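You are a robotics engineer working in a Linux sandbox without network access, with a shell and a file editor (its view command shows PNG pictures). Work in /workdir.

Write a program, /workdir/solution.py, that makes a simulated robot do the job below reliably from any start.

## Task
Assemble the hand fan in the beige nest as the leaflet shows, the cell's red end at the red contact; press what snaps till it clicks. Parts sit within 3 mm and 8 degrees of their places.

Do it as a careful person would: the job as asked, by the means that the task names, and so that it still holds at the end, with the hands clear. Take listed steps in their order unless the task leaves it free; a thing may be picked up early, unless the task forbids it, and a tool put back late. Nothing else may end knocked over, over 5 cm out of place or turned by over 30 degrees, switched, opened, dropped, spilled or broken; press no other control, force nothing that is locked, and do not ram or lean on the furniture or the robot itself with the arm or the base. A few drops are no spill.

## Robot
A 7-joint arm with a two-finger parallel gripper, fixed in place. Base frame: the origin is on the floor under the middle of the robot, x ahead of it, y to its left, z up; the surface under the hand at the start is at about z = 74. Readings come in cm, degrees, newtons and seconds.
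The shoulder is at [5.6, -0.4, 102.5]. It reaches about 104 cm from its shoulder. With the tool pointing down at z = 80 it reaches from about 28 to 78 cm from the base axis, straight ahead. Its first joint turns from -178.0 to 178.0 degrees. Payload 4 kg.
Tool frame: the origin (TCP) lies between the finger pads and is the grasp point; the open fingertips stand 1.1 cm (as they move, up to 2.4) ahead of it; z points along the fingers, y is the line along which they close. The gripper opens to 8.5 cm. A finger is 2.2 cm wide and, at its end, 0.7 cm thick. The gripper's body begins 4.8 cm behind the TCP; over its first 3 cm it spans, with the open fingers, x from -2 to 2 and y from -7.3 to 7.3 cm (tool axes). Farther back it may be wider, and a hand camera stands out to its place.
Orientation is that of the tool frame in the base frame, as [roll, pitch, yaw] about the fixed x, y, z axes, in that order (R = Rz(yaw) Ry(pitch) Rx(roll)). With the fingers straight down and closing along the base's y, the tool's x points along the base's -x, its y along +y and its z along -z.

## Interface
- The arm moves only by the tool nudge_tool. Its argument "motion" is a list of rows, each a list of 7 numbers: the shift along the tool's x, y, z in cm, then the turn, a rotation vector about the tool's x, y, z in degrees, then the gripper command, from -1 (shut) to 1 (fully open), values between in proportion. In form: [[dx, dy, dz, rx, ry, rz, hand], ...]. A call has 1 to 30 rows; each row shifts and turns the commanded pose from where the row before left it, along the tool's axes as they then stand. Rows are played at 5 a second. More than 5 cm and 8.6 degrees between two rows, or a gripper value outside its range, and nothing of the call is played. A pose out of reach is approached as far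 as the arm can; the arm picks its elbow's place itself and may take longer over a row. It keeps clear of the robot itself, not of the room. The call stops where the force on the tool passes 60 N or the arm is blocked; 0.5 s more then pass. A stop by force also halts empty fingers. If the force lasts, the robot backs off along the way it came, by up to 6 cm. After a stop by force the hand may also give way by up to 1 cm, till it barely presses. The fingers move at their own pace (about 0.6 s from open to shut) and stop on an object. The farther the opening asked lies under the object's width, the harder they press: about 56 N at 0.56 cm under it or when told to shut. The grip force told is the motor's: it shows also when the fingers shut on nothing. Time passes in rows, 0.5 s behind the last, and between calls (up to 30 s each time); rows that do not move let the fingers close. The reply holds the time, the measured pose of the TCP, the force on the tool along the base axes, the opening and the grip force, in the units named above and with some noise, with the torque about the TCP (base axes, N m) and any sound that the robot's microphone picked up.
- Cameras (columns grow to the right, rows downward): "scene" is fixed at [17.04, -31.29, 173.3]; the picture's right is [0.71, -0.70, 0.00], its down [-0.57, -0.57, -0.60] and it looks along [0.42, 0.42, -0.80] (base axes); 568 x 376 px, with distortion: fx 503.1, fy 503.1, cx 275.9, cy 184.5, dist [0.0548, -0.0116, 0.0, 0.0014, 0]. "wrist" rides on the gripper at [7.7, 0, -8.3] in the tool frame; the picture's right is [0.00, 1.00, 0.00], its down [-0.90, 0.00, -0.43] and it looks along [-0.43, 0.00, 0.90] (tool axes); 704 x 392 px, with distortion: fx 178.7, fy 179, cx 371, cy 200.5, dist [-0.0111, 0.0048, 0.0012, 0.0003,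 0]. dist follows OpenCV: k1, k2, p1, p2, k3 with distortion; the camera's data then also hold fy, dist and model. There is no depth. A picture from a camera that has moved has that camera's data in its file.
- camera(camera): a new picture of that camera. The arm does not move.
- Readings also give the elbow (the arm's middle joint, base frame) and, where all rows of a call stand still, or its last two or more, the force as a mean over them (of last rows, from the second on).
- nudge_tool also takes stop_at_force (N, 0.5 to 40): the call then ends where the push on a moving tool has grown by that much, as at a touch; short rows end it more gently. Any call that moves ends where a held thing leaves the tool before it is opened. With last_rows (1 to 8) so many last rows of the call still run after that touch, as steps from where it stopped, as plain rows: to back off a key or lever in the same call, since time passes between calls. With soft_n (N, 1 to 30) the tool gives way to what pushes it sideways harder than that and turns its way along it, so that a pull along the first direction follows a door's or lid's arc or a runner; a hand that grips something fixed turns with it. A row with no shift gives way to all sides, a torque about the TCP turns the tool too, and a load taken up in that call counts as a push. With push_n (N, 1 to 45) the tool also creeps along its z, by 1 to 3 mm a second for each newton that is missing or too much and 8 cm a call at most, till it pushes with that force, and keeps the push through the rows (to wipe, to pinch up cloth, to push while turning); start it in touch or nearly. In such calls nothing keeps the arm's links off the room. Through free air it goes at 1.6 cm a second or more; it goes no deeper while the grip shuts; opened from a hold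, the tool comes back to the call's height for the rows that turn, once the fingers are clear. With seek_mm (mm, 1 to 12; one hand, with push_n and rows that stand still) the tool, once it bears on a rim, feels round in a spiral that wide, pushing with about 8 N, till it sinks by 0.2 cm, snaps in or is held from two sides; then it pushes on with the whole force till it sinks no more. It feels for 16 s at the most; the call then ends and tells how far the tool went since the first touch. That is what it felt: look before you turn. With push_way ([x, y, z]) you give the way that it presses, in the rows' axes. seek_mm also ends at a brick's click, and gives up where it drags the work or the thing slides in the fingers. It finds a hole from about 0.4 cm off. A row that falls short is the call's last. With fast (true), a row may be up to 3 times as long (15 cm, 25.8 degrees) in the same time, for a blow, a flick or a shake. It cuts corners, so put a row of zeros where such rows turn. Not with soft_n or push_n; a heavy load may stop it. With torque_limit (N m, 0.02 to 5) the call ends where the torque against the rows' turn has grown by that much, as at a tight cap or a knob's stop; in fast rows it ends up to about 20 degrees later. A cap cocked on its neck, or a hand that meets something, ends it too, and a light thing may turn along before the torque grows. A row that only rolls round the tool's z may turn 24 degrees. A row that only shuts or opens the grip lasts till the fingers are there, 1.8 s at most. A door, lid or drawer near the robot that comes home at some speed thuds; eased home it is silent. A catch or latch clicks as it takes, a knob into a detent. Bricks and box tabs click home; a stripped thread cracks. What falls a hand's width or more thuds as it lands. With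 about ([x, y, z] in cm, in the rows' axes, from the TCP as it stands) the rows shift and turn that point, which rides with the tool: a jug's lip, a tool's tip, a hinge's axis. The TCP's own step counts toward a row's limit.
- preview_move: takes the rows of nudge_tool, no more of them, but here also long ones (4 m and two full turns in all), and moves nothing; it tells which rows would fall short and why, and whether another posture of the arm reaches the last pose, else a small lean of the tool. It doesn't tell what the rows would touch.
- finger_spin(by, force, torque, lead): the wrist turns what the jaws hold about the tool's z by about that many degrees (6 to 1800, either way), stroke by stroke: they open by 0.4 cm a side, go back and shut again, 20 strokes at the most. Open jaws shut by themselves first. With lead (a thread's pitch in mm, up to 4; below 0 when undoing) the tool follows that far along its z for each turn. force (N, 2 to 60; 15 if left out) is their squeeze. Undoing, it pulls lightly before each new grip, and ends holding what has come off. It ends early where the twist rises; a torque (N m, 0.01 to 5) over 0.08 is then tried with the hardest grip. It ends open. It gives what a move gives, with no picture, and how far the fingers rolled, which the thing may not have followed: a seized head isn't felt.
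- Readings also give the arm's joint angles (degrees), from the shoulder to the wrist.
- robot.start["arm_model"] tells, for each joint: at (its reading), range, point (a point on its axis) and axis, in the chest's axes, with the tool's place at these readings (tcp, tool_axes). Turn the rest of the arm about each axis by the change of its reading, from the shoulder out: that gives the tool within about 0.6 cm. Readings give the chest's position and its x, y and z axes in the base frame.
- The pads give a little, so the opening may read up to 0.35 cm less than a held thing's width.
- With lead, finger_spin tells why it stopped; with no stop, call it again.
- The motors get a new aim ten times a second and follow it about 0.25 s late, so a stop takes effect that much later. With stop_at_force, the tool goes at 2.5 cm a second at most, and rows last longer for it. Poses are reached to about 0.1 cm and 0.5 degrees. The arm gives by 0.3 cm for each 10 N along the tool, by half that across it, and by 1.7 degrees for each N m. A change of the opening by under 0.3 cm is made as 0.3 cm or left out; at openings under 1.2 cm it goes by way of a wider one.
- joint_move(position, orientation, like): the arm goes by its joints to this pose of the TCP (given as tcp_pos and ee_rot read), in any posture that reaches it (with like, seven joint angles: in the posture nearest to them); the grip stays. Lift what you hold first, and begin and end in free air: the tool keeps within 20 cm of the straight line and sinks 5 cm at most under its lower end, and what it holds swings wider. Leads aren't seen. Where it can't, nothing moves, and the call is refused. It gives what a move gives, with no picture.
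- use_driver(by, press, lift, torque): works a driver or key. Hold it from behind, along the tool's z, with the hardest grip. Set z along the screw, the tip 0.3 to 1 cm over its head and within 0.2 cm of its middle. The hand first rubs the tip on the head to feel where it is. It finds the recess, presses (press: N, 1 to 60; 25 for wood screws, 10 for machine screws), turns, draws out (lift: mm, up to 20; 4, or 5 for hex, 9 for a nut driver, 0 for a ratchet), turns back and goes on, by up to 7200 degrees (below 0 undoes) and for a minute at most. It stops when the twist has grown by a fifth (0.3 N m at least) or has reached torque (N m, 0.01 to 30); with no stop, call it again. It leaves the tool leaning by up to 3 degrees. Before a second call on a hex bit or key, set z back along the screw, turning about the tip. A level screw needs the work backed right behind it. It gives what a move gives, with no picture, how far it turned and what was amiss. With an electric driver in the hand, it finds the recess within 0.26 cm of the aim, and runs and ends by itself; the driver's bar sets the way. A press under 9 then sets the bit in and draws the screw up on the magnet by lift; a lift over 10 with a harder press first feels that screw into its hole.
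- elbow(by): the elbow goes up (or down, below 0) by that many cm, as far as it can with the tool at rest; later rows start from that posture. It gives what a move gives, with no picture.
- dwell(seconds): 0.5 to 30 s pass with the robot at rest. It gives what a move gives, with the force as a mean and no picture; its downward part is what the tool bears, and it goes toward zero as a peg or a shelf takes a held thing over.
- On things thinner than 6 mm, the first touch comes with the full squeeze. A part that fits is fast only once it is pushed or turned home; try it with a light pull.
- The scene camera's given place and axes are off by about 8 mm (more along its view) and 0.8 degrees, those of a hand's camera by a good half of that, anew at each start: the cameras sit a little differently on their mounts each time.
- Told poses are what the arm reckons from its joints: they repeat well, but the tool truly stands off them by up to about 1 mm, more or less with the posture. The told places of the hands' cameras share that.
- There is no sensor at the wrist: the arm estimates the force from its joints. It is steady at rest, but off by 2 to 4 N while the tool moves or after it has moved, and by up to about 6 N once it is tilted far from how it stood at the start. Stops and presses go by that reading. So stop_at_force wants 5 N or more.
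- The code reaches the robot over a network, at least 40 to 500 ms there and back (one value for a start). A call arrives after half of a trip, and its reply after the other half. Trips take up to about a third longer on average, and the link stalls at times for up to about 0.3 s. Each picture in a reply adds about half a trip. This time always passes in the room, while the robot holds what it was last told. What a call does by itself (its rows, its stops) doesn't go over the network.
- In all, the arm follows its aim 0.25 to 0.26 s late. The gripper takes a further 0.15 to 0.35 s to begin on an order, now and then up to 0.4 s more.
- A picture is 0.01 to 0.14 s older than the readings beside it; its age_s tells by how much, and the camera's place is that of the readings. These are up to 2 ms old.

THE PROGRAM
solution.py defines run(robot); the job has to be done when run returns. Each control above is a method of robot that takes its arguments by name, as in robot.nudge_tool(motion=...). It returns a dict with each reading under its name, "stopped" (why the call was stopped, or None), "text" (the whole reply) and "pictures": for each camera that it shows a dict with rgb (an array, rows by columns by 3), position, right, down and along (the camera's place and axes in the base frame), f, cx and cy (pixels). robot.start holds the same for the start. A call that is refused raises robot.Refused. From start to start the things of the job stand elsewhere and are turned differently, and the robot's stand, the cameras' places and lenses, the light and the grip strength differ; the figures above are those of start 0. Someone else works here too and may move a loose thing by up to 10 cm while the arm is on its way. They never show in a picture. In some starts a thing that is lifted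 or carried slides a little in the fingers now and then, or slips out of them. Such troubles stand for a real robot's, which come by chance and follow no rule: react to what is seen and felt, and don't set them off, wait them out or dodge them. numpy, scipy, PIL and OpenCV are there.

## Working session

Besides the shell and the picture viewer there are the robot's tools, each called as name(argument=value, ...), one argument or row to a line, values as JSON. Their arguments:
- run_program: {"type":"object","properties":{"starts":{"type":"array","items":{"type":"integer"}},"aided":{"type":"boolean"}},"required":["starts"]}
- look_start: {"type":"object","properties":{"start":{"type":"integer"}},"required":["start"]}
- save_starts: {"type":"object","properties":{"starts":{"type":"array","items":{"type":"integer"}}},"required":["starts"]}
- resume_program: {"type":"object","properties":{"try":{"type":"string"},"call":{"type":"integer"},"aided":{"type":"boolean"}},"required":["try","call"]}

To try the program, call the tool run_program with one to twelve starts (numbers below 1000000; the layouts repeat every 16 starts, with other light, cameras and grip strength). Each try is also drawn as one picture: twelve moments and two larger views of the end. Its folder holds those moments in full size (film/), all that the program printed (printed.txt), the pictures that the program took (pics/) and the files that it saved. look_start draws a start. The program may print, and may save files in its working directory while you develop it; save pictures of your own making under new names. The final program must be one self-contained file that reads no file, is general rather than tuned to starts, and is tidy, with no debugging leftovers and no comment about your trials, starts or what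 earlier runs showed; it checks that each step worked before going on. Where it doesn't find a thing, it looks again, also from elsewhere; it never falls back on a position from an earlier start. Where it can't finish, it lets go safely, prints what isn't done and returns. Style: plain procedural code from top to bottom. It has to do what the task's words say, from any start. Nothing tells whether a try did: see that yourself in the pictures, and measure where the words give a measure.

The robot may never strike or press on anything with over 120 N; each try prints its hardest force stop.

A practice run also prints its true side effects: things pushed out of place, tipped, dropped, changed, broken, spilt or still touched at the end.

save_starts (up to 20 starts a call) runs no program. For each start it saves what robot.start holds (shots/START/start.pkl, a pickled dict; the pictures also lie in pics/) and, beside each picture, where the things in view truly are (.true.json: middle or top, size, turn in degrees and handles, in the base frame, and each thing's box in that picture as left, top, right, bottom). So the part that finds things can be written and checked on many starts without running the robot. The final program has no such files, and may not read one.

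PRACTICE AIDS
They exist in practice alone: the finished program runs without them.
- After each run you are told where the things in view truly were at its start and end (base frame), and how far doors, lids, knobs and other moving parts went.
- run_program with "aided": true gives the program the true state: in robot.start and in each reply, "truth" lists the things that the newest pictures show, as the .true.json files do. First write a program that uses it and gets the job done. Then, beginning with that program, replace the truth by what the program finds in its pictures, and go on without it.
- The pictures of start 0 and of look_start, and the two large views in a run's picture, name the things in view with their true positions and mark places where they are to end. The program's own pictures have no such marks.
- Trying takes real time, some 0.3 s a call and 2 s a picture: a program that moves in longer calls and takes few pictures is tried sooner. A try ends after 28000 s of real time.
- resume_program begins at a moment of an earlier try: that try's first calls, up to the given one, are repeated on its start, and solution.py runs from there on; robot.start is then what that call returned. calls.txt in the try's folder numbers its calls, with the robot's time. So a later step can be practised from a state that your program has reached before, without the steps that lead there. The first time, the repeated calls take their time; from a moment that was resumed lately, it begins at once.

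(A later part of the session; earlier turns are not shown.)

```bash
cd /workdir && cat src/ee_fallen.py src/f_plan.py
```

```text
# ---------------------------------------------------------------- finding a part that has fallen

def size_of(shape):
    return norm(np.ptp(shape["edges"][:, :3], axis=0))


def surroundings():
    """The nest and what has been fitted, as one model."""
    return joined([(NEST["shape"], now["nest"])] + [(PARTS[name]["shape"], now["housing"] @ place) for name, place in now["fitted"].items()])


def without_the_known(picture):
    """Blank out the leaflet, the wall, the floor, the other loose parts and the bare plate of the nest."""
    shape, eye = picture["clear"].shape, picture["pose"][:3, 3]
    v, u = np.indices(shape).reshape(2, -1)
    rays = np.c_[(u - picture["cx"]) / picture["f"], (v - picture["cy"]) / picture["fy"], np.ones(len(u))] @ picture["pose"][:3, :3].T
    points = eye + rays * (TABLE + 0.1 - eye[2]) / np.minimum(rays[:, 2:], -0.05)
    picture["clear"].flat[hidden(now["screens"], eye, points) | (distance(now["table"], points) > 3)] = 0
    maps, logs = colour_maps(picture), np.log(picture["image"] + 12)
    plate = hidden(joined([(NEST_PLATE, now["nest"])])["solids"], eye, points).reshape(shape)
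    bare = plate & (picture["clear"] > 0) & (maps[list(COLOURS).index("beige")] > 128)
    if bare.sum() > 200:
        tints = logs[..., ::2] - logs[..., 1:2]
        maps[:, plate & (norm(tints - np.median(tints[bare], axis=0)) < 0.045)] = 0
    others = np.zeros(shape, np.uint8)
    for name, thing in now["things"].items():
        pixels = project(picture, apply(thing["place"], PARTS[name]["shape"]["edges"][:, :3]))
        if pixels.min() > -999 and name != "housing":
            cv2.fillConvexPoly(others, cv2.convexHull(np.round(pixels).astype(np.int32)), 1)
    maps[:, cv2.dilate(others, np.ones((5, 5), np.uint8)) > 0] //= 3
    return picture


def attitudes(part):
    """The ways that a fallen part may be turned: a small one can lie on any side, a large one only leans."""
    size = size_of(part["shape"])
    step = np.clip(110 / size, 8, 30) if size > 5 else 30
    tilts = [np.zeros(3)] + [count * step * axis for count in range(-5, 7) for axis in np.eye(3)[:2] if count and (size < 5 or abs(count) < 4)]
    return [flat(0, 0, 0, yaw) @ pose(turn=tilt) for tilt in tilts for yaw in np.arange(0, part["period"] or 90, 0.7 * step)]


def guesses_in_space(part, pictures, point, span):
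    """Poses near a point at which the pictures agree on the part's colours; the likeliest first."""
    shape, size = part["shape"], size_of(part["shape"])
    step = 0.2 if size < 5 else 0.35
    low, reach = np.r_[point[:2] - span - size, TABLE], np.r_[2 * (span + size), 2 * (span + size), 7.5]
    counts = (reach / step).astype(int)
    grid = low + step * np.moveaxis(np.indices(counts), 0, 3)
    own = np.unique(shape["spots"][:, 6].astype(int))
    values, seen = zip(*(agreement(picture, grid, own[:, None, None, None]) for picture in pictures))
    volume = np.zeros((len(COLOURS), *counts), np.float32)
    volume[own] = (np.sum(np.array(values) * np.array(seen)[:, None], axis=0) / np.maximum(np.sum(seen, axis=0), min(2, len(pictures)))) ** 2
    volume[0] = 1 - volume.max(axis=0)
    taken = [thing["bulk"] for thing in now["things"].values()] + now["screens"] + surroundings()["solids"]
    anchors = {}
    for colour in own:
        cells = np.argwhere(volume[colour] > 0.3)
        cells = cells[norm(low[:2] + step * cells[:, :2] - point[:2]) < span + size / 2]
        for planes in taken:
            cells = cells[distance(planes, low + step * cells) > 0.1]
        anchors[colour] = cells[np.argsort(-volume[colour][tuple(cells.T)])[:6000]]
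    found = []
    for attitude in attitudes(part):
        places, normals, colours = spots_of(shape, attitude)
        places[colours == 0, 2] = apply(attitude, shape["edges"][:, :3])[:, 2].mean()
        places, colours = places[normals[:, 2] > 0.45], colours[normals[:, 2] > 0.45]
        if colours[0] and len(anchors[colours[0]]):
            cells = np.clip(anchors[colours[0]][:, None] + np.round((places - places[0]) / step).astype(int), 0, counts - 1)
            scores = likeness(volume[colours, cells[..., 0], cells[..., 1], cells[..., 2]], True, colours)
            for _ in range(2):
                best = cells[scores.argmax(), 0]
                found.append((scores.max(), pose(low + step * best - places[0]) @ attitude))
                scores[norm(cells[:, 0] - best) * step < 1.5] = 0
    return [place for _, place in sorted(found, key=lambda guess: -guess[0])]


def rating(shape, place, pictures, solids):
    """How well a pose agrees with the edges and colours in all pictures, and how many edges speak for it."""
    hits, values, colours = [], [], []
    spots = joined([(shape, place)])["spots"]
    for picture in pictures:
        eye = picture["pose"][:3, 3]
        offsets, strengths = find_edges(picture, *visible_edges(shape, place, picture, [(solids, UPRIGHT)])[1:], 1.2)
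        hits.extend((np.abs(offsets) < 0.8) & (strengths > 6))
        shown = spots[(np.sum(spots[:, 3:6] * unit(eye - spots[:, :3]), axis=1) > 0.3) & (spots[:, 5] > 0.3)]
        value, seen = agreement(picture, shown[:, :3], shown[:, 6].astype(int))
        values.extend(value[seen])
        colours.extend(shown[seen, 6])
    if len(hits) < 20 or not values:
        return 0, 0
    own = [0.1 + 0.9 * np.mean(np.array(values)[np.array(colours) == colour]) for colour in set(colours)]
    points = apply(place, shape["edges"][:, :3])
    sunk = max(TABLE - points[:, 2].min(), -distance(bulk(NEST_PLATE, now["nest"]), points).min())
    buried = min(distance(planes, points.mean(axis=0)) for planes in solids) < -0.3
    gap = min([points[:, 2].min() - TABLE] + [distance(planes, points[::3]).min() for planes in solids])
    quality = np.mean(hits) * np.prod(own) ** (0.5 / len(own)) * np.clip(1.6 - 3 * sunk, 0, 1) * np.clip(1.5 - gap, 0.6, 1) * (not buried)
    return quality, quality * sum(hits) ** 0.3


def varied(places, centre, quota):
    """The poses in their order, but only so many for any one spot."""
    kept, middles = [], np.zeros((0, 3))
    for place in places:
        if np.sum(norm(middles - apply(place, centre)) < 2.5) < quota:
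            kept.append(place)
            middles = np.vstack([middles, apply(place, centre)])
    return kept


def search(name, pictures, point, span):
    """The likeliest poses of a part that may lie anyhow near a point."""
    shape, solids = PARTS[name]["shape"], surroundings()["solids"]
    centre = shape["edges"][:, :3].mean(axis=0)
    places = guesses_in_space(PARTS[name], pictures, point, span)
    for quota, count, reaches, others in ((70, 180, (5, 3), []), (10, 24, (4, 3, 2, 1.5, 1.2), [(solids, UPRIGHT)])):
        places = [fit(shape, place, pictures, (0.5, 0.5, 0.5, 15, 15, 15), reaches, others, pose(apply(place, centre)))[0]
                  for place in varied(places, centre, quota)[:count]]
        places.sort(key=lambda place: -rating(shape, place, pictures, solids)[1])
    return varied(places, centre, 1)


def settled(name, place, pictures):
    """How sure a found pose is, the pose, and the way the part rests if it lies plainly on the table."""
    shape, rest, solids = PARTS[name]["shape"], PARTS[name]["rests"][-1][0], surroundings()["solids"]
    level = flat(0, 0, TABLE, heading(place[:3, 0 if standing(rest) else 2])) @ rest
    level = pose((middle_of(name, place) - middle_of(name, level)) * (1, 1, 0)) @ level
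    level = fit(shape, level, pictures, (0.3, 0.3, 0, 0, 0, 5), (3, 2, 1.5, 1.2), [(solids, UPRIGHT)])[0]
    (quality, score), (level_quality, level_score) = (rating(shape, one, pictures, solids) for one in (place, level))
    if name == "cell":
        place = max((place @ pose(0.9 * UP, (roll, 0, 0)) @ pose(-0.9 * UP) for roll in range(-90, 91, 2)), key=lambda one: one[2, 2])
    tilt = abs(np.diff(np.degrees(np.arccos(np.clip((level[2, 2], place[2, 2]), -1, 1))))[0])
    if (tilt < 20 and level_score > 0.9 * score) or (tilt < 4 and norm(middle_of(name, place) - middle_of(name, level)) < 0.2):
        return max(quality, level_quality), level, rest
    return quality, place, None


# ---------------------------------------------------------------- planning

def box_points(low, high, spacing):
    axes = [np.linspace(a, b, int(np.ceil((b - a) / spacing)) + 1) for a, b in zip(low, high)]
    return np.stack(np.meshgrid(*axes), axis=-1).reshape(-1, 3)


def hand_points(opening):
    """Points all over the fingertips, and over the rest of the hand with its camera and wrist."""
    half, tip = opening / 2, tip_length(opening)
    pad = np.vstack([box_points((-1.1, half, tip - 1.6), (1.1, half + 0.7, tip), 0.4),
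                     box_points((-0.7, half + 1.2, tip - 1.6), (0.7, half + 1.2, tip - 0.5), 0.4)])
    finger = np.vstack([box_points((-1.1, half, tip - 3.7), (1.1, half + 1.3, tip - 1.9), 0.8),
                        box_points((-1.4, half, -7.5), (1.4, half + 3.1, tip - 3.9), 1.2),
                        box_points((-2, 0, -9.5), (2, max(6, half + 3.1), -5.5), 1.5)])
    wrist = [(*point, z) for z in range(-8, -36, -3) for point in ring(4 if z > -12 else 5, 12)]
    camera = box_points((4, -3, -11), (9.7, 3, -7.6), 1.5)
    return np.vstack([pad, pad * (1, -1, 1)]), np.vstack([finger, finger * (1, -1, 1), wrist, camera])


def obstacles(but=None, closely=False):
    """The bodies to keep clear of; what has been fitted counts as a whole, or closely, wall by wall."""
    fixed = now["screens"] + surroundings()["solids"] if closely else now["fixtures"] + now["built"]
    return fixed + [thing["bulk"] for name, thing in now["things"].items() if name != but]


def clearance(tool, opening, bodies):
    """The room between the hand and the things around it; the fingertips need less of it than the rest."""
    tips, rest = (apply(tool, points) for points in hand_points(opening))
    room = rest[:, 2].min() - TABLE - 0.4
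    for planes in bodies:
        if distance(planes, tool[:3, 3]) < 30:
            room = min(room, distance(planes, tips).min(), distance(planes, rest).min() - 0.4)
    return room


def reachable(tool):
    """Whether the arm takes this pose with room to spare in its joints."""
    wrist = tool[:3, 3] - 31 * tool[:3, 2] - SHOULDER
    if not 30 < norm(wrist) < 71.3 or norm(wrist[:2]) < 20:
        return False
    sag = np.arccos((31.43 ** 2 + norm(wrist) ** 2 - 42.08 ** 2) / (2 * 31.43 * norm(wrist)))
    slope = np.arcsin(wrist[2] / norm(wrist)) - sag
    forearm = np.cos(slope) * direction(heading(wrist)) + np.sin(slope) * UP
    twist = wrap(yaw_and_lean(tool)[0] - bearing(tool[:3, 3]))
    return forearm @ tool[:3, 2] > np.cos(np.radians(108)) and abs(twist) < 150


def raised(tool, height):
    return pose(height * UP) @ tool


def top_of_all(start, end, breadth):
    """The height of the tallest thing near the way between two points, the leaflet and the wall apart."""
    points = np.linspace(start, end, 30)
    return max([TABLE + 2.3] + [planes[-1, 3] for planes in obstacles()[len(now["screens"]):] if distance(planes[:-1], points).min() < breadth])


def lowest(tool):
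    """The height of the lowest point of the hand and of what it holds."""
    points = list(hand_points(now["width"]))
    if now["held"]:
        points.append(apply(now["held"]["pose"], PARTS[now["held"]["name"]]["shape"]["edges"][:, :3]))
    return apply(tool, np.vstack(points))[:, 2].min()


def unwind():
    """Take the arm by its joints to its plain posture, high above the table."""
    ahead = np.clip(bearing(now["tool"][:3, 3]), -20, 20)
    plain = hand(np.r_[(SHOULDER + 42 * direction(ahead))[:2], TABLE + 32], ahead)
    move(raised(now["tool"], 10), pose(plain[:3, 3] - now["tool"][:3, 3]) @ now["tool"])
    log("!! unwind", now["reply"]["joint angles"], now["tool"][:3, 3])
    if now["tool"][2, 3] > TABLE + 22:
        try:
            note(now["robot"].joint_move(position=plain[:3, 3].tolist(), orientation=[180, 0, float(ahead)],
                                         like=[float(ahead), 10, 0, 100, 0, 70, 0]))
        except now["robot"].Refused:
            raise_elbow()


def travel(target, again=False):
    """Go to a pose: up, across above everything on the way and round the leaflet, and down."""
    start = now["tool"]
    ends = [start, target]
    if norm(start[:2, 3] - target[:2, 3]) > 12:
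        limit = now["leaflet"][0, 3] - 12 if "leaflet" in now else 100
        ends[1:1] = [pose((limit - end[0, 3], 0, 0)) @ end for end in ends if end[0, 3] > limit]
    held = now["held"]
    breadth = 4 + (norm(apply(held["pose"], PARTS[held["name"]]["shape"]["edges"][:, :3])).max() if held else 3)
    level = max(top_of_all(a[:3, 3], b[:3, 3], breadth) for a, b in zip(ends, ends[1:])) + 1.2
    way = [raised(end, max(0, level - lowest(end))) for end in ends]
    arrived = move(*way, target)
    if not arrived and not now["reply"]["stopped"] and not again:
        unwind()
        return travel(target, again=True)
    if arrived and lowest(target) > TABLE + 2.5:
        raise_elbow()
    return arrived


def likeness_to_misses(tool):
    """How much a grasp is like those that have failed."""
    return sum(1 / (1 + (norm(turn_of(inverse(old) @ tool)) / 20) ** 2 + norm(old[:3, 3] - tool[:3, 3]) ** 2) for old in now["missed"])


def grasp_pose(frame, grip, yaw, pitch=0.0, roll=0.0, slide=0.0):
    """The tool's pose for a grip. Pitched, it takes the part with the lower corner of its pads."""
    _, x, width, height = grip
    ahead = direction(yaw)
    tool = hand((0, 0, 0), yaw, (pitch * ahead + roll * np.cross(UP, ahead))[:2])
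    tip = tip_length(width)
    corners = apply(tool, [(a, b * (width / 2 + 0.7), tip) for a in (-1.1, 1.1) for b in (-1, 1)])
    corner = np.clip(abs(pitch) / 40, 0, 1)
    touch = apply(tool, (-0.8 * corner * np.sign(pitch), 0, tip - 0.3))
    point = apply(frame, (x, 0, 0)) + slide * ahead - touch
    point[2] = frame[2, 3] + max(0.2, height - 0.2 * corner - 0.5 * width * np.sin(np.radians(abs(roll)))) - corners[:, 2].min()
    return pose(point) @ tool


def grips_of(name, rest):
    """The grips for a part as it lies, and whether it is round where they take it."""
    if standing(rest):
        return PARTS[name]["grips"], PARTS[name]["period"] in (0, 72)
    return [(0, 0, 2 * rest[2, 3], 0.2)], False


def plan_grasp(name, thing):
    """The best free way to take a part. It is "final" if the part can be fitted from that grip."""
    frame = thing["place"] @ inverse(thing["rest"])
    grips, is_round = grips_of(name, thing["rest"])
    ahead, choices = bearing(frame[:3, 3]), []
    for number, grip in enumerate(grips):
        for yaw in (ahead + np.arange(-135, 136, 15) if is_round else heading(frame[:3, 0]) + grip[0] + np.array([0, 180])):
            for pitch in (0, 8, -8, 15, -15, 22, -22, 30, 37, 44, 51, 57):
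                for roll in (0, 6, -6, 12, -12):
                    for slide in (0, 0.5, -0.5, 0.9, -0.9, 1.3, -1.3):
                        final = not (number or pitch or roll) and abs(slide) < 0.6 and standing(thing["rest"])
                        cost = 30 * (not final) + abs(pitch) + 4 * abs(roll) + 40 * abs(slide) + 0.1 * abs(wrap(yaw - ahead))
                        choices.append((cost, final, grip, yaw, pitch, roll, slide))
    bodies, best = obstacles(but=name), None
    for cost, final, grip, yaw, pitch, roll, slide in sorted(choices, key=lambda choice: choice[0]):
        if best and cost > best["cost"]:
            break
        tool = grasp_pose(frame, grip, yaw, pitch, roll, slide)
        if abs(slide) < 0.9 + 0.3 * np.ptp(apply(inverse(tool) @ thing["place"], PARTS[name]["shape"]["edges"][:, :3])[:, 0]) and reachable(tool) and reachable(raised(tool, 7)):
            for gap in (1.2, 0.6):
                room = clearance(tool, grip[2] + gap, bodies)
                total = cost + 10 * (gap < 1) + 300 * max(0, 0.3 - room) + 25 * likeness_to_misses(tool)
                if not best or total < best["cost"]:
                    best = {"cost": total, "tool": tool, "width": grip[2], "opening": grip[2] + gap, "final": final, "room": room}
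                if room > 0.3:
                    break
    return best


def pinches(points, floors):
    """The ways that the pads can close along y on a part's outline, both given in the tool's axes.

    floors are up directions in which the fingertips have to stay above the part's lowest point.
    Gives the cost, the place of the TCP and the width for each.
    """
    x, y, z = points.T
    for side in x.mean() + np.arange(-4, 4.1, 0.4):
        near, inner = np.abs(x - side) < 1.35, np.abs(x - side) < 0.85
        deepest = min((up @ (side + edge, 0, 0) - (points @ up).min() - 0.15 - 1.5 * abs(up[1])) / -up[2] for up in floors for edge in (-1.1, 1.1))
        for front in deepest - np.arange(0, 1.7, 0.2):
            between = y[near & (z < front + 0.25)]
            if not len(between) or not 0.6 < np.ptp(between) < 6.5 or abs(between.min() + between.max()) > 0.15:
                continue
            width = np.ptp(between)
            faces = [points[inner & (z < front - 0.1) & (sign * y > width / 2 - 0.1)] for sign in (-1, 1)]
            if all(len(face) > 2 for face in faces):
                depth = min(front - face[:, 2].min() for face in faces)
                spread = min(norm(np.ptp(face, axis=0)) for face in faces)
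                cost = width + 4 * abs(side - x.mean()) + 60 * max(0, 0.45 - depth) + 15 * max(0, 0.9 - depth) + 30 * max(0, 1.2 - spread)
                yield cost, (side, 0, front - tip_length(width)), width


def plan_rescue(name, place):
    """The best way to take a part that lies askew, and how to set it down: in its plain way, or as near to that as one move goes."""
    part, choices = PARTS[name], []
    wanted = 0 if standing(part["rests"][-1][0]) else 90
    downs = [hand((0, 0, 0), 0, (lean, 0)) for lean in sorted(range(-38, 61, 2), key=abs)]
    for spin in range(0, 360, 15 if part["period"] < 180 else 90):
        for angle in range(0, 360, 10):
            grip = flat(0, 0, 0, spin) @ pose(turn=(0, angle, 0))
            axes = (place @ grip)[:3, :3]
            if abs(axes[2, 1]) > 0.6 or axes[2, 2] > -0.46 or axes[2, 0] < -0.65:
                continue
            misses = [abs(np.degrees(np.arccos(np.clip(down[2, :3] @ grip[2, :3], -1, 1))) - wanted) for down in downs]
            down, left = downs[np.argmin(np.round(misses))], min(misses)
            points = apply(inverse(grip), outline_of(part["shape"], -100 * grip[:3, 2])[:, :3])
            rest = down @ inverse(grip)
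            rest = pose(-apply(down, points).min(axis=0) * UP - apply(down, points).mean(axis=0) * (1, 1, 0)) @ rest
            cost = 1.5 * left + 20 * (left > 5) + 15 * (2 + axes[2, 2] + down[2, 2]) + 30 * abs(axes[2, 1])
            choices += [(cost + more, place @ grip @ pose(point), width, rest, left) for more, point, width in pinches(points, (axes[2], down[2, :3]))]
    bodies, best = obstacles(but=name, closely=True), None
    for cost, tool, width, rest, left in sorted(choices, key=lambda choice: choice[0]):
        if best and cost > best["cost"]:
            break
        cost += 40 * likeness_to_misses(tool)
        if (not best or cost < best["cost"]) and reachable(tool) and reachable(raised(tool, 6)):
            for gap in (1.2, 0.7, 0.45):
                room = clearance(tool, width + gap, bodies)
                total = cost + 25 * (1.2 - gap) + 100 * max(0, 0.3 - room)
                if room > 0.03 and (not best or total < best["cost"]):
                    best = {"cost": total, "tool": tool, "width": width, "opening": width + gap, "rest": rest, "left": left, "room": room}
    return best


def plan_drag(name, place):
    """Where the shut fingertips can bear on a hemmed-in part, and the shift that takes it farthest from the walls round it."""
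    points = apply(place, PARTS[name]["shape"]["edges"][:, :3])
    top, bottom = points[points[:, 2] > points[:, 2].max() - 0.2].mean(axis=0), points[:, 2].min()
    sides = points[points[:, 2] > bottom + 0.3]
    bodies = obstacles(but=name, closely=True)
    walls = [planes for planes in bodies if planes[planes[:, 2] > 0.99, 3].min(initial=300) > bottom + 0.4]
    shifts = []
    for angle in range(0, 360, 15):
        for length in (1, 2, 3):
            room = min(distance(planes, sides + length * direction(angle)).min() for planes in walls)
            if room < -0.15:
                break
            shifts.append((room, length * direction(angle)))
    tools = [hand((0, 0, 0), bearing(top) + turn, lean * direction(bearing(top))[:2])
             for lean in (0, 15, 30) for turn in sorted(range(-90, 91, 15), key=abs)]
    for _, shift in sorted(shifts, key=lambda entry: -entry[0])[:4]:
        for tool in tools:
            tool = pose(top + 0.3 * unit(shift) - apply(tool, (0, 0, tip_length(0)))) @ tool
            if reachable(tool) and min(clearance(end, 0, bodies) for end in (tool, pose(shift) @ tool)) > 0.05:
                return tool, shift
    return None
```

```bash
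cd /workdir && cat src/g_work.py src/h_handle.py
```

```text
# ---------------------------------------------------------------- looking round

STATIONS = [(38, 38, 20), (38, 60, 25), (30, 72, 35), (0, 60, 25), (-38, 64, 28), (-38, 38, 20), (0, 36, 15)]
MORE_STATIONS = [(-60, 50, 20), (-20, 50, 20), (-25, 70, 35), (18, 48, 20), (55, 44, 30)]
NEST_VIEWS = [(0, 30, 17), (0, -5, 17), (80, 10, 24), (140, 0, 20), (-80, 10, 24), (-140, 0, 20)]


def camera_over(point, yaw, lean, distance, aside=0.2, across=0.0):
    """The tool's pose from which the camera sees a point at that distance, a little above the picture's middle."""
    tool = hand((0, 0, 0), yaw, lean * direction(yaw)[:2])
    camera = tool @ now["mount"]
    return pose(point - apply(camera, distance * unit(np.array([across, -aside, 1])))) @ tool


def station_pose(angle, radius, lean):
    """The tool's pose high above the table, at a bearing and a distance from the shoulder."""
    point = SHOULDER + radius * direction(angle)
    return hand((*point[:2], TABLE + 19), angle, lean * direction(angle)[:2])


def pictures_from(views):
    pictures = []
    for view in views:
        move(view)
        raise_elbow()
        pictures.append(snap())
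    return pictures


def best_sighting(thing, pictures, middle, span):
    found = [seen for picture in pictures for seen in sightings(thing, picture, middle, span)]
    return max(found, key=lambda seen: seen["quality"], default={"quality": 0})


def find_nest(pictures):
    """Find the nest and calibrate the camera on it; gives the pictures taken for that, or None."""
    seen = best_sighting(NEST, pictures, (55, 5), 30)
    if seen["quality"] < 0.05:
        return None
    now["nest"] = seen["place"]
    for _ in range(2):
        views = pictures_from(camera_over(now["nest"][:3, 3] + PLATE * UP, *view) for view in NEST_VIEWS)
        if calibrate(views):
            note(now["reply"])
            return views
    return None


def table_edge(pictures, way):
    """The point where the table ends, going one way from the nest."""
    middle = now["nest"][:3, 3] - (5, 0, 0)
    points = middle + np.arange(0, 90, 0.5)[:, None, None] * way + np.arange(-22, 23)[:, None] * np.cross(UP, way)
    values, seen = np.array([agreement(picture, points, 0) for picture in pictures]).swapaxes(0, 1)
    table = np.sum((values > 0.1) * seen, axis=(0, 2)) > 0.25 * seen.sum(axis=(0, 2))
    ends = [k for k in range(len(table)) if k > 40 and not table[k:k + 6].any()]
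    return middle + 0.5 * min(ends, default=len(table)) * way


def survey():
    """Find the leaflet, the nest and the parts; tells whether the work can begin."""
    pictures, views = [], None
    for stations in (STATIONS[::1 if now["tool"][1, 3] > 0 else -1], MORE_STATIONS):
        pictures += pictures_from(station_pose(*station) for station in stations)
        leaflet = best_sighting(LEAFLET, pictures, (80, 5), 30)
        log("leaflet", leaflet["quality"])
        if leaflet["quality"] > 0.03:
            now["leaflet"] = leaflet["place"]
            now["screens"] = joined([(LEAFLET["shape"], now["leaflet"])])["solids"]
            views = find_nest(pictures)
        if views:
            break
    else:
        return False
    for picture in pictures + views:
        place_picture(picture)
    shares = [fit(NEST["shape"], now["nest"] @ flat(0, 0, 0, turn), views, (0.01, 0.01, 0, 0, 0, 0), (1.2,))[1] for turn in (0, 180)]
    now["nest"] = now["nest"] @ flat(0, 0, 0, 180 * np.argmax(shares))
    now["housing"] = now["nest"] @ HOUSING_IN_NEST
    now["leaflet"] = fit(LEAFLET["shape"], now["leaflet"], pictures + views, (1, 1, 0, 0, 0, 2), (6, 4, 3, 2))[0]
    left, near, right = (table_edge(pictures + views, direction(angle)) for angle in (90, 180, 270))
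    now["table"] = np.array([(0, 1, 0, left[1]), (-1, 0, 0, -near[0]), (0, -1, 0, -right[1])])
    now["screens"] = joined([(LEAFLET["shape"], now["leaflet"])])["solids"] + [np.array([(0, -1, 0, -left[1]), (0, 0, 1, 300)])]
    blocks = [model(block(rectangle(length + 0.4, width + 0.4, x, y), 0, PLATE + 1.3)) for x, y, length, width in NEST_BLOCKS]
    now["fixtures"] = now["screens"] + [bulk(body, now["nest"]) for body in [NEST_PLATE] + blocks]
    for picture in pictures + views[:2]:
        update(picture)
    log("survey", True, shares, now["table"][:, 3], now["nest"][:3, 3], heading(now["nest"][:3, 0]), {k: round(v["quality"], 2) for k, v in now["things"].items()})
    return True
# ---------------------------------------------------------------- taking and laying down

def slack_for(name, rest, shift, turn):
    return shift, shift, 0, 0, 0, turn if PARTS[name]["period"] or rest is None or not standing(rest) else 0


def remember(name, place, rest, exact=False):
    """Put a part on the map; it has no rest if it lies askew."""
    now["things"][name] = {"place": place, "rest": rest, "quality": 0.6, "fresh": False, "exact": exact,
                           "bulk": bulk(PARTS[name]["shape"], place), "middle": middle_of(name, place)}


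def forget(name):
    if name in now["things"]:
        now["last seen"][name] = now["things"].pop(name)["middle"]


def free(tool, opening, name=None, room=0.5):
    return reachable(tool) and reachable(raised(tool, 6)) and clearance(tool, opening, obstacles(but=name)) > room


def retreat(height=3.0):
    for _ in range(3):
        if move(raised(now["tool"], height)):
            return


def views_round(point, far):
    """Pictures of a place from three sides."""
    now["opening"], pictures = 8.5, []
    for leans, aside, across in ((range(10, 61, 5), 0.15, 0.45), ((35, 45, 55, -15, -8, 60), 0.25, 0), (range(10, 61, 5), 0.15, -0.45)):
        views = [camera_over(point, bearing(point), lean, far + more, aside, across) for more in (0, 5) for lean in leans]
        for view in views:
            if reachable(view) and clearance(view, 8.5, obstacles()) > 1:
                travel(view)
                pictures.append(without_the_known(snap()))
                break
    return pictures


def look_near(name, point):
    """Look for a part, however it may lie, round a point; gives the surest finding."""
    shape, findings, wide = PARTS[name]["shape"], [(0, None, None)], views_round(point, 23)
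    for rough in search(name, wide, point, 15)[:3] if wide else []:
        if findings[-1][0] > 0.6 or rating(shape, rough, wide, surroundings()["solids"])[0] < 0.2:
            break
        close = views_round(middle_of(name, rough), 17 + size_of(shape) / 8)
        findings += [settled(name, place, close) for place in search(name, close, middle_of(name, rough), 3)[:1]] if close else []
        log("look near", name, findings[-1][0], findings[-1][2] is None, describe(name, findings[-1][1]))
    return max(findings, key=lambda finding: finding[0])


def look_for(name):
    """Look for a part where it was last, then all over the table; tells whether it was found."""
    last = now["last seen"].get(name)
    best = (0, None, None) if last is None else look_near(name, np.r_[last[:2], TABLE + 1])
    sure = min(0.5 + 0.03 * len(now["missed"]), 0.6)
    if best[0] < sure:
        now["opening"] = 8.5
        for station in sorted(STATIONS + MORE_STATIONS, key=lambda station: abs(station[0] - bearing(now["tool"][:3, 3]))):
            travel(station_pose(*station))
            update(snap())
            log("look for", name, now["things"].get(name, {}).get("quality"))
            seen = now["things"].get(name)
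            if seen and seen["quality"] > 0.4:
                if best[0] < 0.25 or norm(seen["middle"] - middle_of(name, best[1])) > 3:
                    return True
                sure = 0.25
                break
    points = [now["nest"][:3, 3] + (x, y, 1) for x, y in mesh((-14, 10), (0, -22, 22, -42, 42))]
    for point in sorted(points, key=lambda point: 0 if last is None else norm(point - last)):
        if best[0] < sure:
            now["things"].pop(name, None)
            best = max(best, look_near(name, point), key=lambda finding: finding[0])
    if best[0] > 0.25:
        remember(name, *best[1:], exact=True)
    return name in now["things"]


def hover_pose(name, thing, grasp):
    """Above a grasp, and drawn back so that the camera looks straight down on a small part."""
    hover = raised(grasp["tool"], 6)
    offset = (thing["middle"] - (hover @ now["mount"])[:3, 3]) * (1, 1, 0)
    small = np.ptp(PARTS[name]["shape"]["edges"][:, 0]) < 7
    for share in ((1, 0.6, 0.3) if small else (0.3,)):
        tool = pose(share * offset) @ hover
        if reachable(tool) and clearance(tool, grasp["opening"], obstacles()) > 1:
            return tool
    return grasp["tool"] @ pose((-1, 0, -7))


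def locate(name):
    """Hover over a part; if a fresh picture shows it where it was thought to be, gives the planned grasp."""
    thing = now["things"][name]
    grasp = plan_grasp(name, thing)
    if thing.pop("exact", False):
        return grasp
    if grasp:
        now["opening"] = grasp["opening"]
        travel(hover_pose(name, thing, grasp))
        update(snap(), 20)
    seen = now["things"].get(name)
    log("seen", name, seen and (seen["fresh"], round(seen["quality"], 2), seen["middle"], seen["middle"] - thing["middle"]), truth(name, 0))
    if not (grasp and seen and seen["fresh"]):
        now["things"][name] = thing
        forget(name)
    elif norm(seen["middle"] - thing["middle"]) < 1.5:
        return plan_grasp(name, seen)
    return None


def take(name, grasp):
    """Close the fingers on a part and measure how it sits in them; tells whether they have it."""
    shape, thing = PARTS[name]["shape"], now["things"][name]
    now["opening"], now["clicked"] = grasp["opening"], False
    travel(grasp["tool"] @ pose((0, 0, -3)))
    play(route([grasp["tool"]], 1), stop_at_force=8)
    miss = norm(now["tool"][:3, 3] - grasp["tool"][:3, 3])
    log("take", grasp.get("final"), grasp.get("room"), *yaw_and_lean(grasp["tool"]), "miss", miss)
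    if miss < 0.3:
        set_opening(max(0, grasp["width"] - 0.55))
        picture = snap()
        place, share = fit(shape, thing["place"], [picture], slack_for(name, thing["rest"], 0.15, 3))
        log("gripped", now["width"], now["reply"]["grip_force"], share, ((inverse(picture["tool"]) @ place)[:3, 3] - (inverse(picture["tool"]) @ thing["place"])[:3, 3])[:2], (inverse(picture["tool"]) @ place)[:3, 3], turn_of(inverse(thing["place"]) @ place).round(1))
        askew = thing["rest"] is None
        if abs(now["width"] - grasp["width"]) < 0.25 + 0.1 * askew and (askew or share > 0.25):
            now["held"] = {"name": name, "pose": inverse(picture["tool"]) @ (thing["place"] if askew else place),
                           "width": now["width"], "rest": grasp.get("rest", thing["rest"])}
            del now["things"][name]
            return True
        set_opening(grasp["opening"])
    now["missed"].append(grasp["tool"])
    if len(now["missed"]) % 2 == 0:
        forget(name)
    retreat()
    return False


def end_view(place, length, end):
    """The tool's pose from which the camera looks at one end of a lying rod."""
    yaw = heading(end * place[:3, 2])
    tool = hand((0, 0, 0), yaw, -20 * direction(yaw)[:2])
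    return pose(apply(place, (0, 0, length / 2)) + 2.6 * UP - 1.0 * direction(yaw) - apply(tool, (0, 0, 1.4))) @ tool


def righting_grasp(place, length, end=1):
    """The tool's pose that takes a lying part by its top, leaning so far that it can stand the part up."""
    yaw = heading(-end * place[:3, 2])
    tool = hand((0, 0, 0), yaw, 60 * direction(yaw)[:2])
    corner = apply(place, (0, 0, length / 2 + end * (length / 2 - 0.25)))
    corner[2] = TABLE + 0.15
    return pose(corner - apply(tool, (-1.1, 0, tip_length(1.3)))) @ tool


def can_right(name, place):
    length, width = PARTS[name]["shape"]["edges"][:, 2].max(), PARTS[name]["grips"][0][2]
    return all(free(righting_grasp(place, length, end), width + 1.2, name) and free(end_view(place, length, end), 4, name)
               for end in (1, -1))


def workable(name, place, rest):
    """Whether the next step is possible with a part that lies so."""
    if min(abs(rest[2, 2] - plain[2, 2]) for plain, _ in PARTS[name]["rests"]) > 0.1:
        rescue = plan_rescue(name, place)
        return bool(rescue) and rescue["left"] < 5
    if not standing(rest):
        return can_right(name, place)
    grip = PARTS[name]["grips"][0]
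    yaws = [bearing(place[:3, 3])] if PARTS[name]["period"] in (0, 72) else heading(place[:3, 0]) + np.array([0, 180])
    return any(free(grasp_pose(place, grip, yaw), grip[2] + 3, name) for yaw in yaws)


def clear_of_all(name, place, room):
    points = apply(place, PARTS[name]["shape"]["edges"][::3, :3])
    return min(distance(planes[:-1], points).min() for planes in obstacles()) > room


def free_spot(name, rest):
    """The nearest place on the table where the held part can be laid so and then worked with."""
    held, here = now["held"]["pose"], now["tool"][:3, 3]
    middle = middle_of(name, rest) * (1, 1, 0)
    spots = [np.r_[(SHOULDER + radius * direction(angle))[:2], TABLE] for radius in range(38, 64, 3) for angle in range(-56, 57, 4)]
    spots = [spot for spot in spots if 36 < spot[0] and distance(now["table"], spot) < -12]
    spots = [spot for spot in spots if min(distance(planes[:-1], spot) for planes in obstacles()) > 4]
    for choosy in (True, False):
        for spot in sorted(spots, key=lambda spot: norm(spot - here)):
            ahead = bearing(spot) - yaw_and_lean(rest @ inverse(held))[0]
            for turn in (0, 30, -30, 60, -60, 90, -90, 120, -120):
                place = flat(*spot, ahead + turn) @ pose(-middle) @ rest
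                if clear_of_all(name, place, 2.5) and free(place @ inverse(held), now["width"] + 1.2, room=0.5 * choosy):
                    if not choosy or workable(name, place, rest):
                        return place
    return flat(*spots[0], bearing(spots[0]) - yaw_and_lean(rest @ inverse(held))[0]) @ pose(-middle) @ rest


def let_go(gap):
    now["held"] = None
    set_opening(now["width"] + gap)
    retreat()


def lay(name, rest):
    """Put the held part down on a free spot, lying that way."""
    for _ in range(3):
        place = free_spot(name, rest)
        tool = place @ inverse(now["held"]["pose"])
        log("lay at", place[:3, 3], *yaw_and_lean(tool))
        travel(raised(tool, 3.5))
        if now["held"]:
            update(snap(), 12)
        if not now["held"] or clear_of_all(name, place, 1.5):
            break
    if now["held"]:
        play(route([raised(tool, 1), raised(tool, -1)], 0.4), stop_at_force=5)
        log("laid", (now["tool"][:3, 3] - tool[:3, 3]).round(2))
    if now["held"]:
        let_go(1.2)
        remember(name, place, rest)


def bore_darkness(name, picture, place, end):
    """How much darker than all around it the darkest pit in a rod's end is."""
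    face = place @ pose((0, 0, PARTS[name]["shape"]["edges"][:, 2].max() * (end > 0)))
    steps = np.linspace(-0.3, 0.3, 13)
    points = np.array(mesh(steps, steps))[:, None] + np.vstack([(0, 0), ring(0.33, 12)])
    light = sample(picture["image"][..., 0], project(picture, apply(face, points @ np.eye(3)[:2])), cv2.INTER_CUBIC) + 5
    return np.max(1 - light[:, 0] / np.percentile(light[:, 1:], 15, axis=1))


def stand_up(name):
    """Find the open end of a lying rod, take the rod by the other one and stand it on the table."""
    thing, shape = now["things"][name], PARTS[name]["shape"]
    length, width = shape["edges"][:, 2].max(), PARTS[name]["grips"][0][2]
    now["opening"], views = 4, {}
    for end in (1, -1):
        travel(end_view(thing["place"], length, end))
        views[end] = snap()
    place, share = fit(shape, thing["place"], list(views.values()), (0.2, 0.2, 0, 0, 0, 5))
    darkness = {end: bore_darkness(name, views[end], place, end) for end in views}
    log("bore", share, darkness, place[:3, 3] - thing["place"][:3, 3], heading(place[:3, 2]))
    if darkness[1] > darkness[-1]:
        place = place @ pose((0, 0, length), (180, 0, 0))
    thing["place"] = place
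    if share > 0.4 and take(name, {"tool": righting_grasp(place, length), "width": width, "opening": width + 1.2}):
        lay(name, UPRIGHT)


def drag(name):
    """Draw a part that the fingers cannot get round a little way into the open."""
    plan = plan_drag(name, now["things"][name]["place"])
    log("!! drag", plan and plan[1])
    if plan:
        tool, shift = plan
        travel(raised(tool, 4))
        set_opening(0)
        play(route([raised(tool, 1), raised(tool, -0.6)], 0.4), stop_at_force=5)
        play(route([pose(shift) @ now["tool"]], 0.3), push_n=5, soft_n=12)
        retreat()


def fetch(name):
    """One step towards holding a part upright, in the grip that it is fitted with; tells whether it is held so."""
    thing = now["things"][name]
    if thing["rest"] is None:
        grasp = plan_rescue(name, thing["place"])
        log("rescue", grasp and {k: round(float(grasp[k]), 2) for k in ("cost", "width", "opening", "left", "room")})
        if not grasp or len(now["missed"]) % 4 == 3:
            now["missed"].append(thing["place"])
            drag(name)
        elif take(name, grasp):
            lay(name, grasp["rest"])
        forget(name)
        return False
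    grasp = locate(name)
    if not grasp:
        return False
    thing = now["things"][name]
    if grasp["room"] < 0:
        thing["rest"] = None
    elif not standing(thing["rest"]) and can_right(name, thing["place"]):
        stand_up(name)
    elif take(name, grasp):
        if grasp["final"]:
            return True
        lay(name, thing["rest"])
    return False
```

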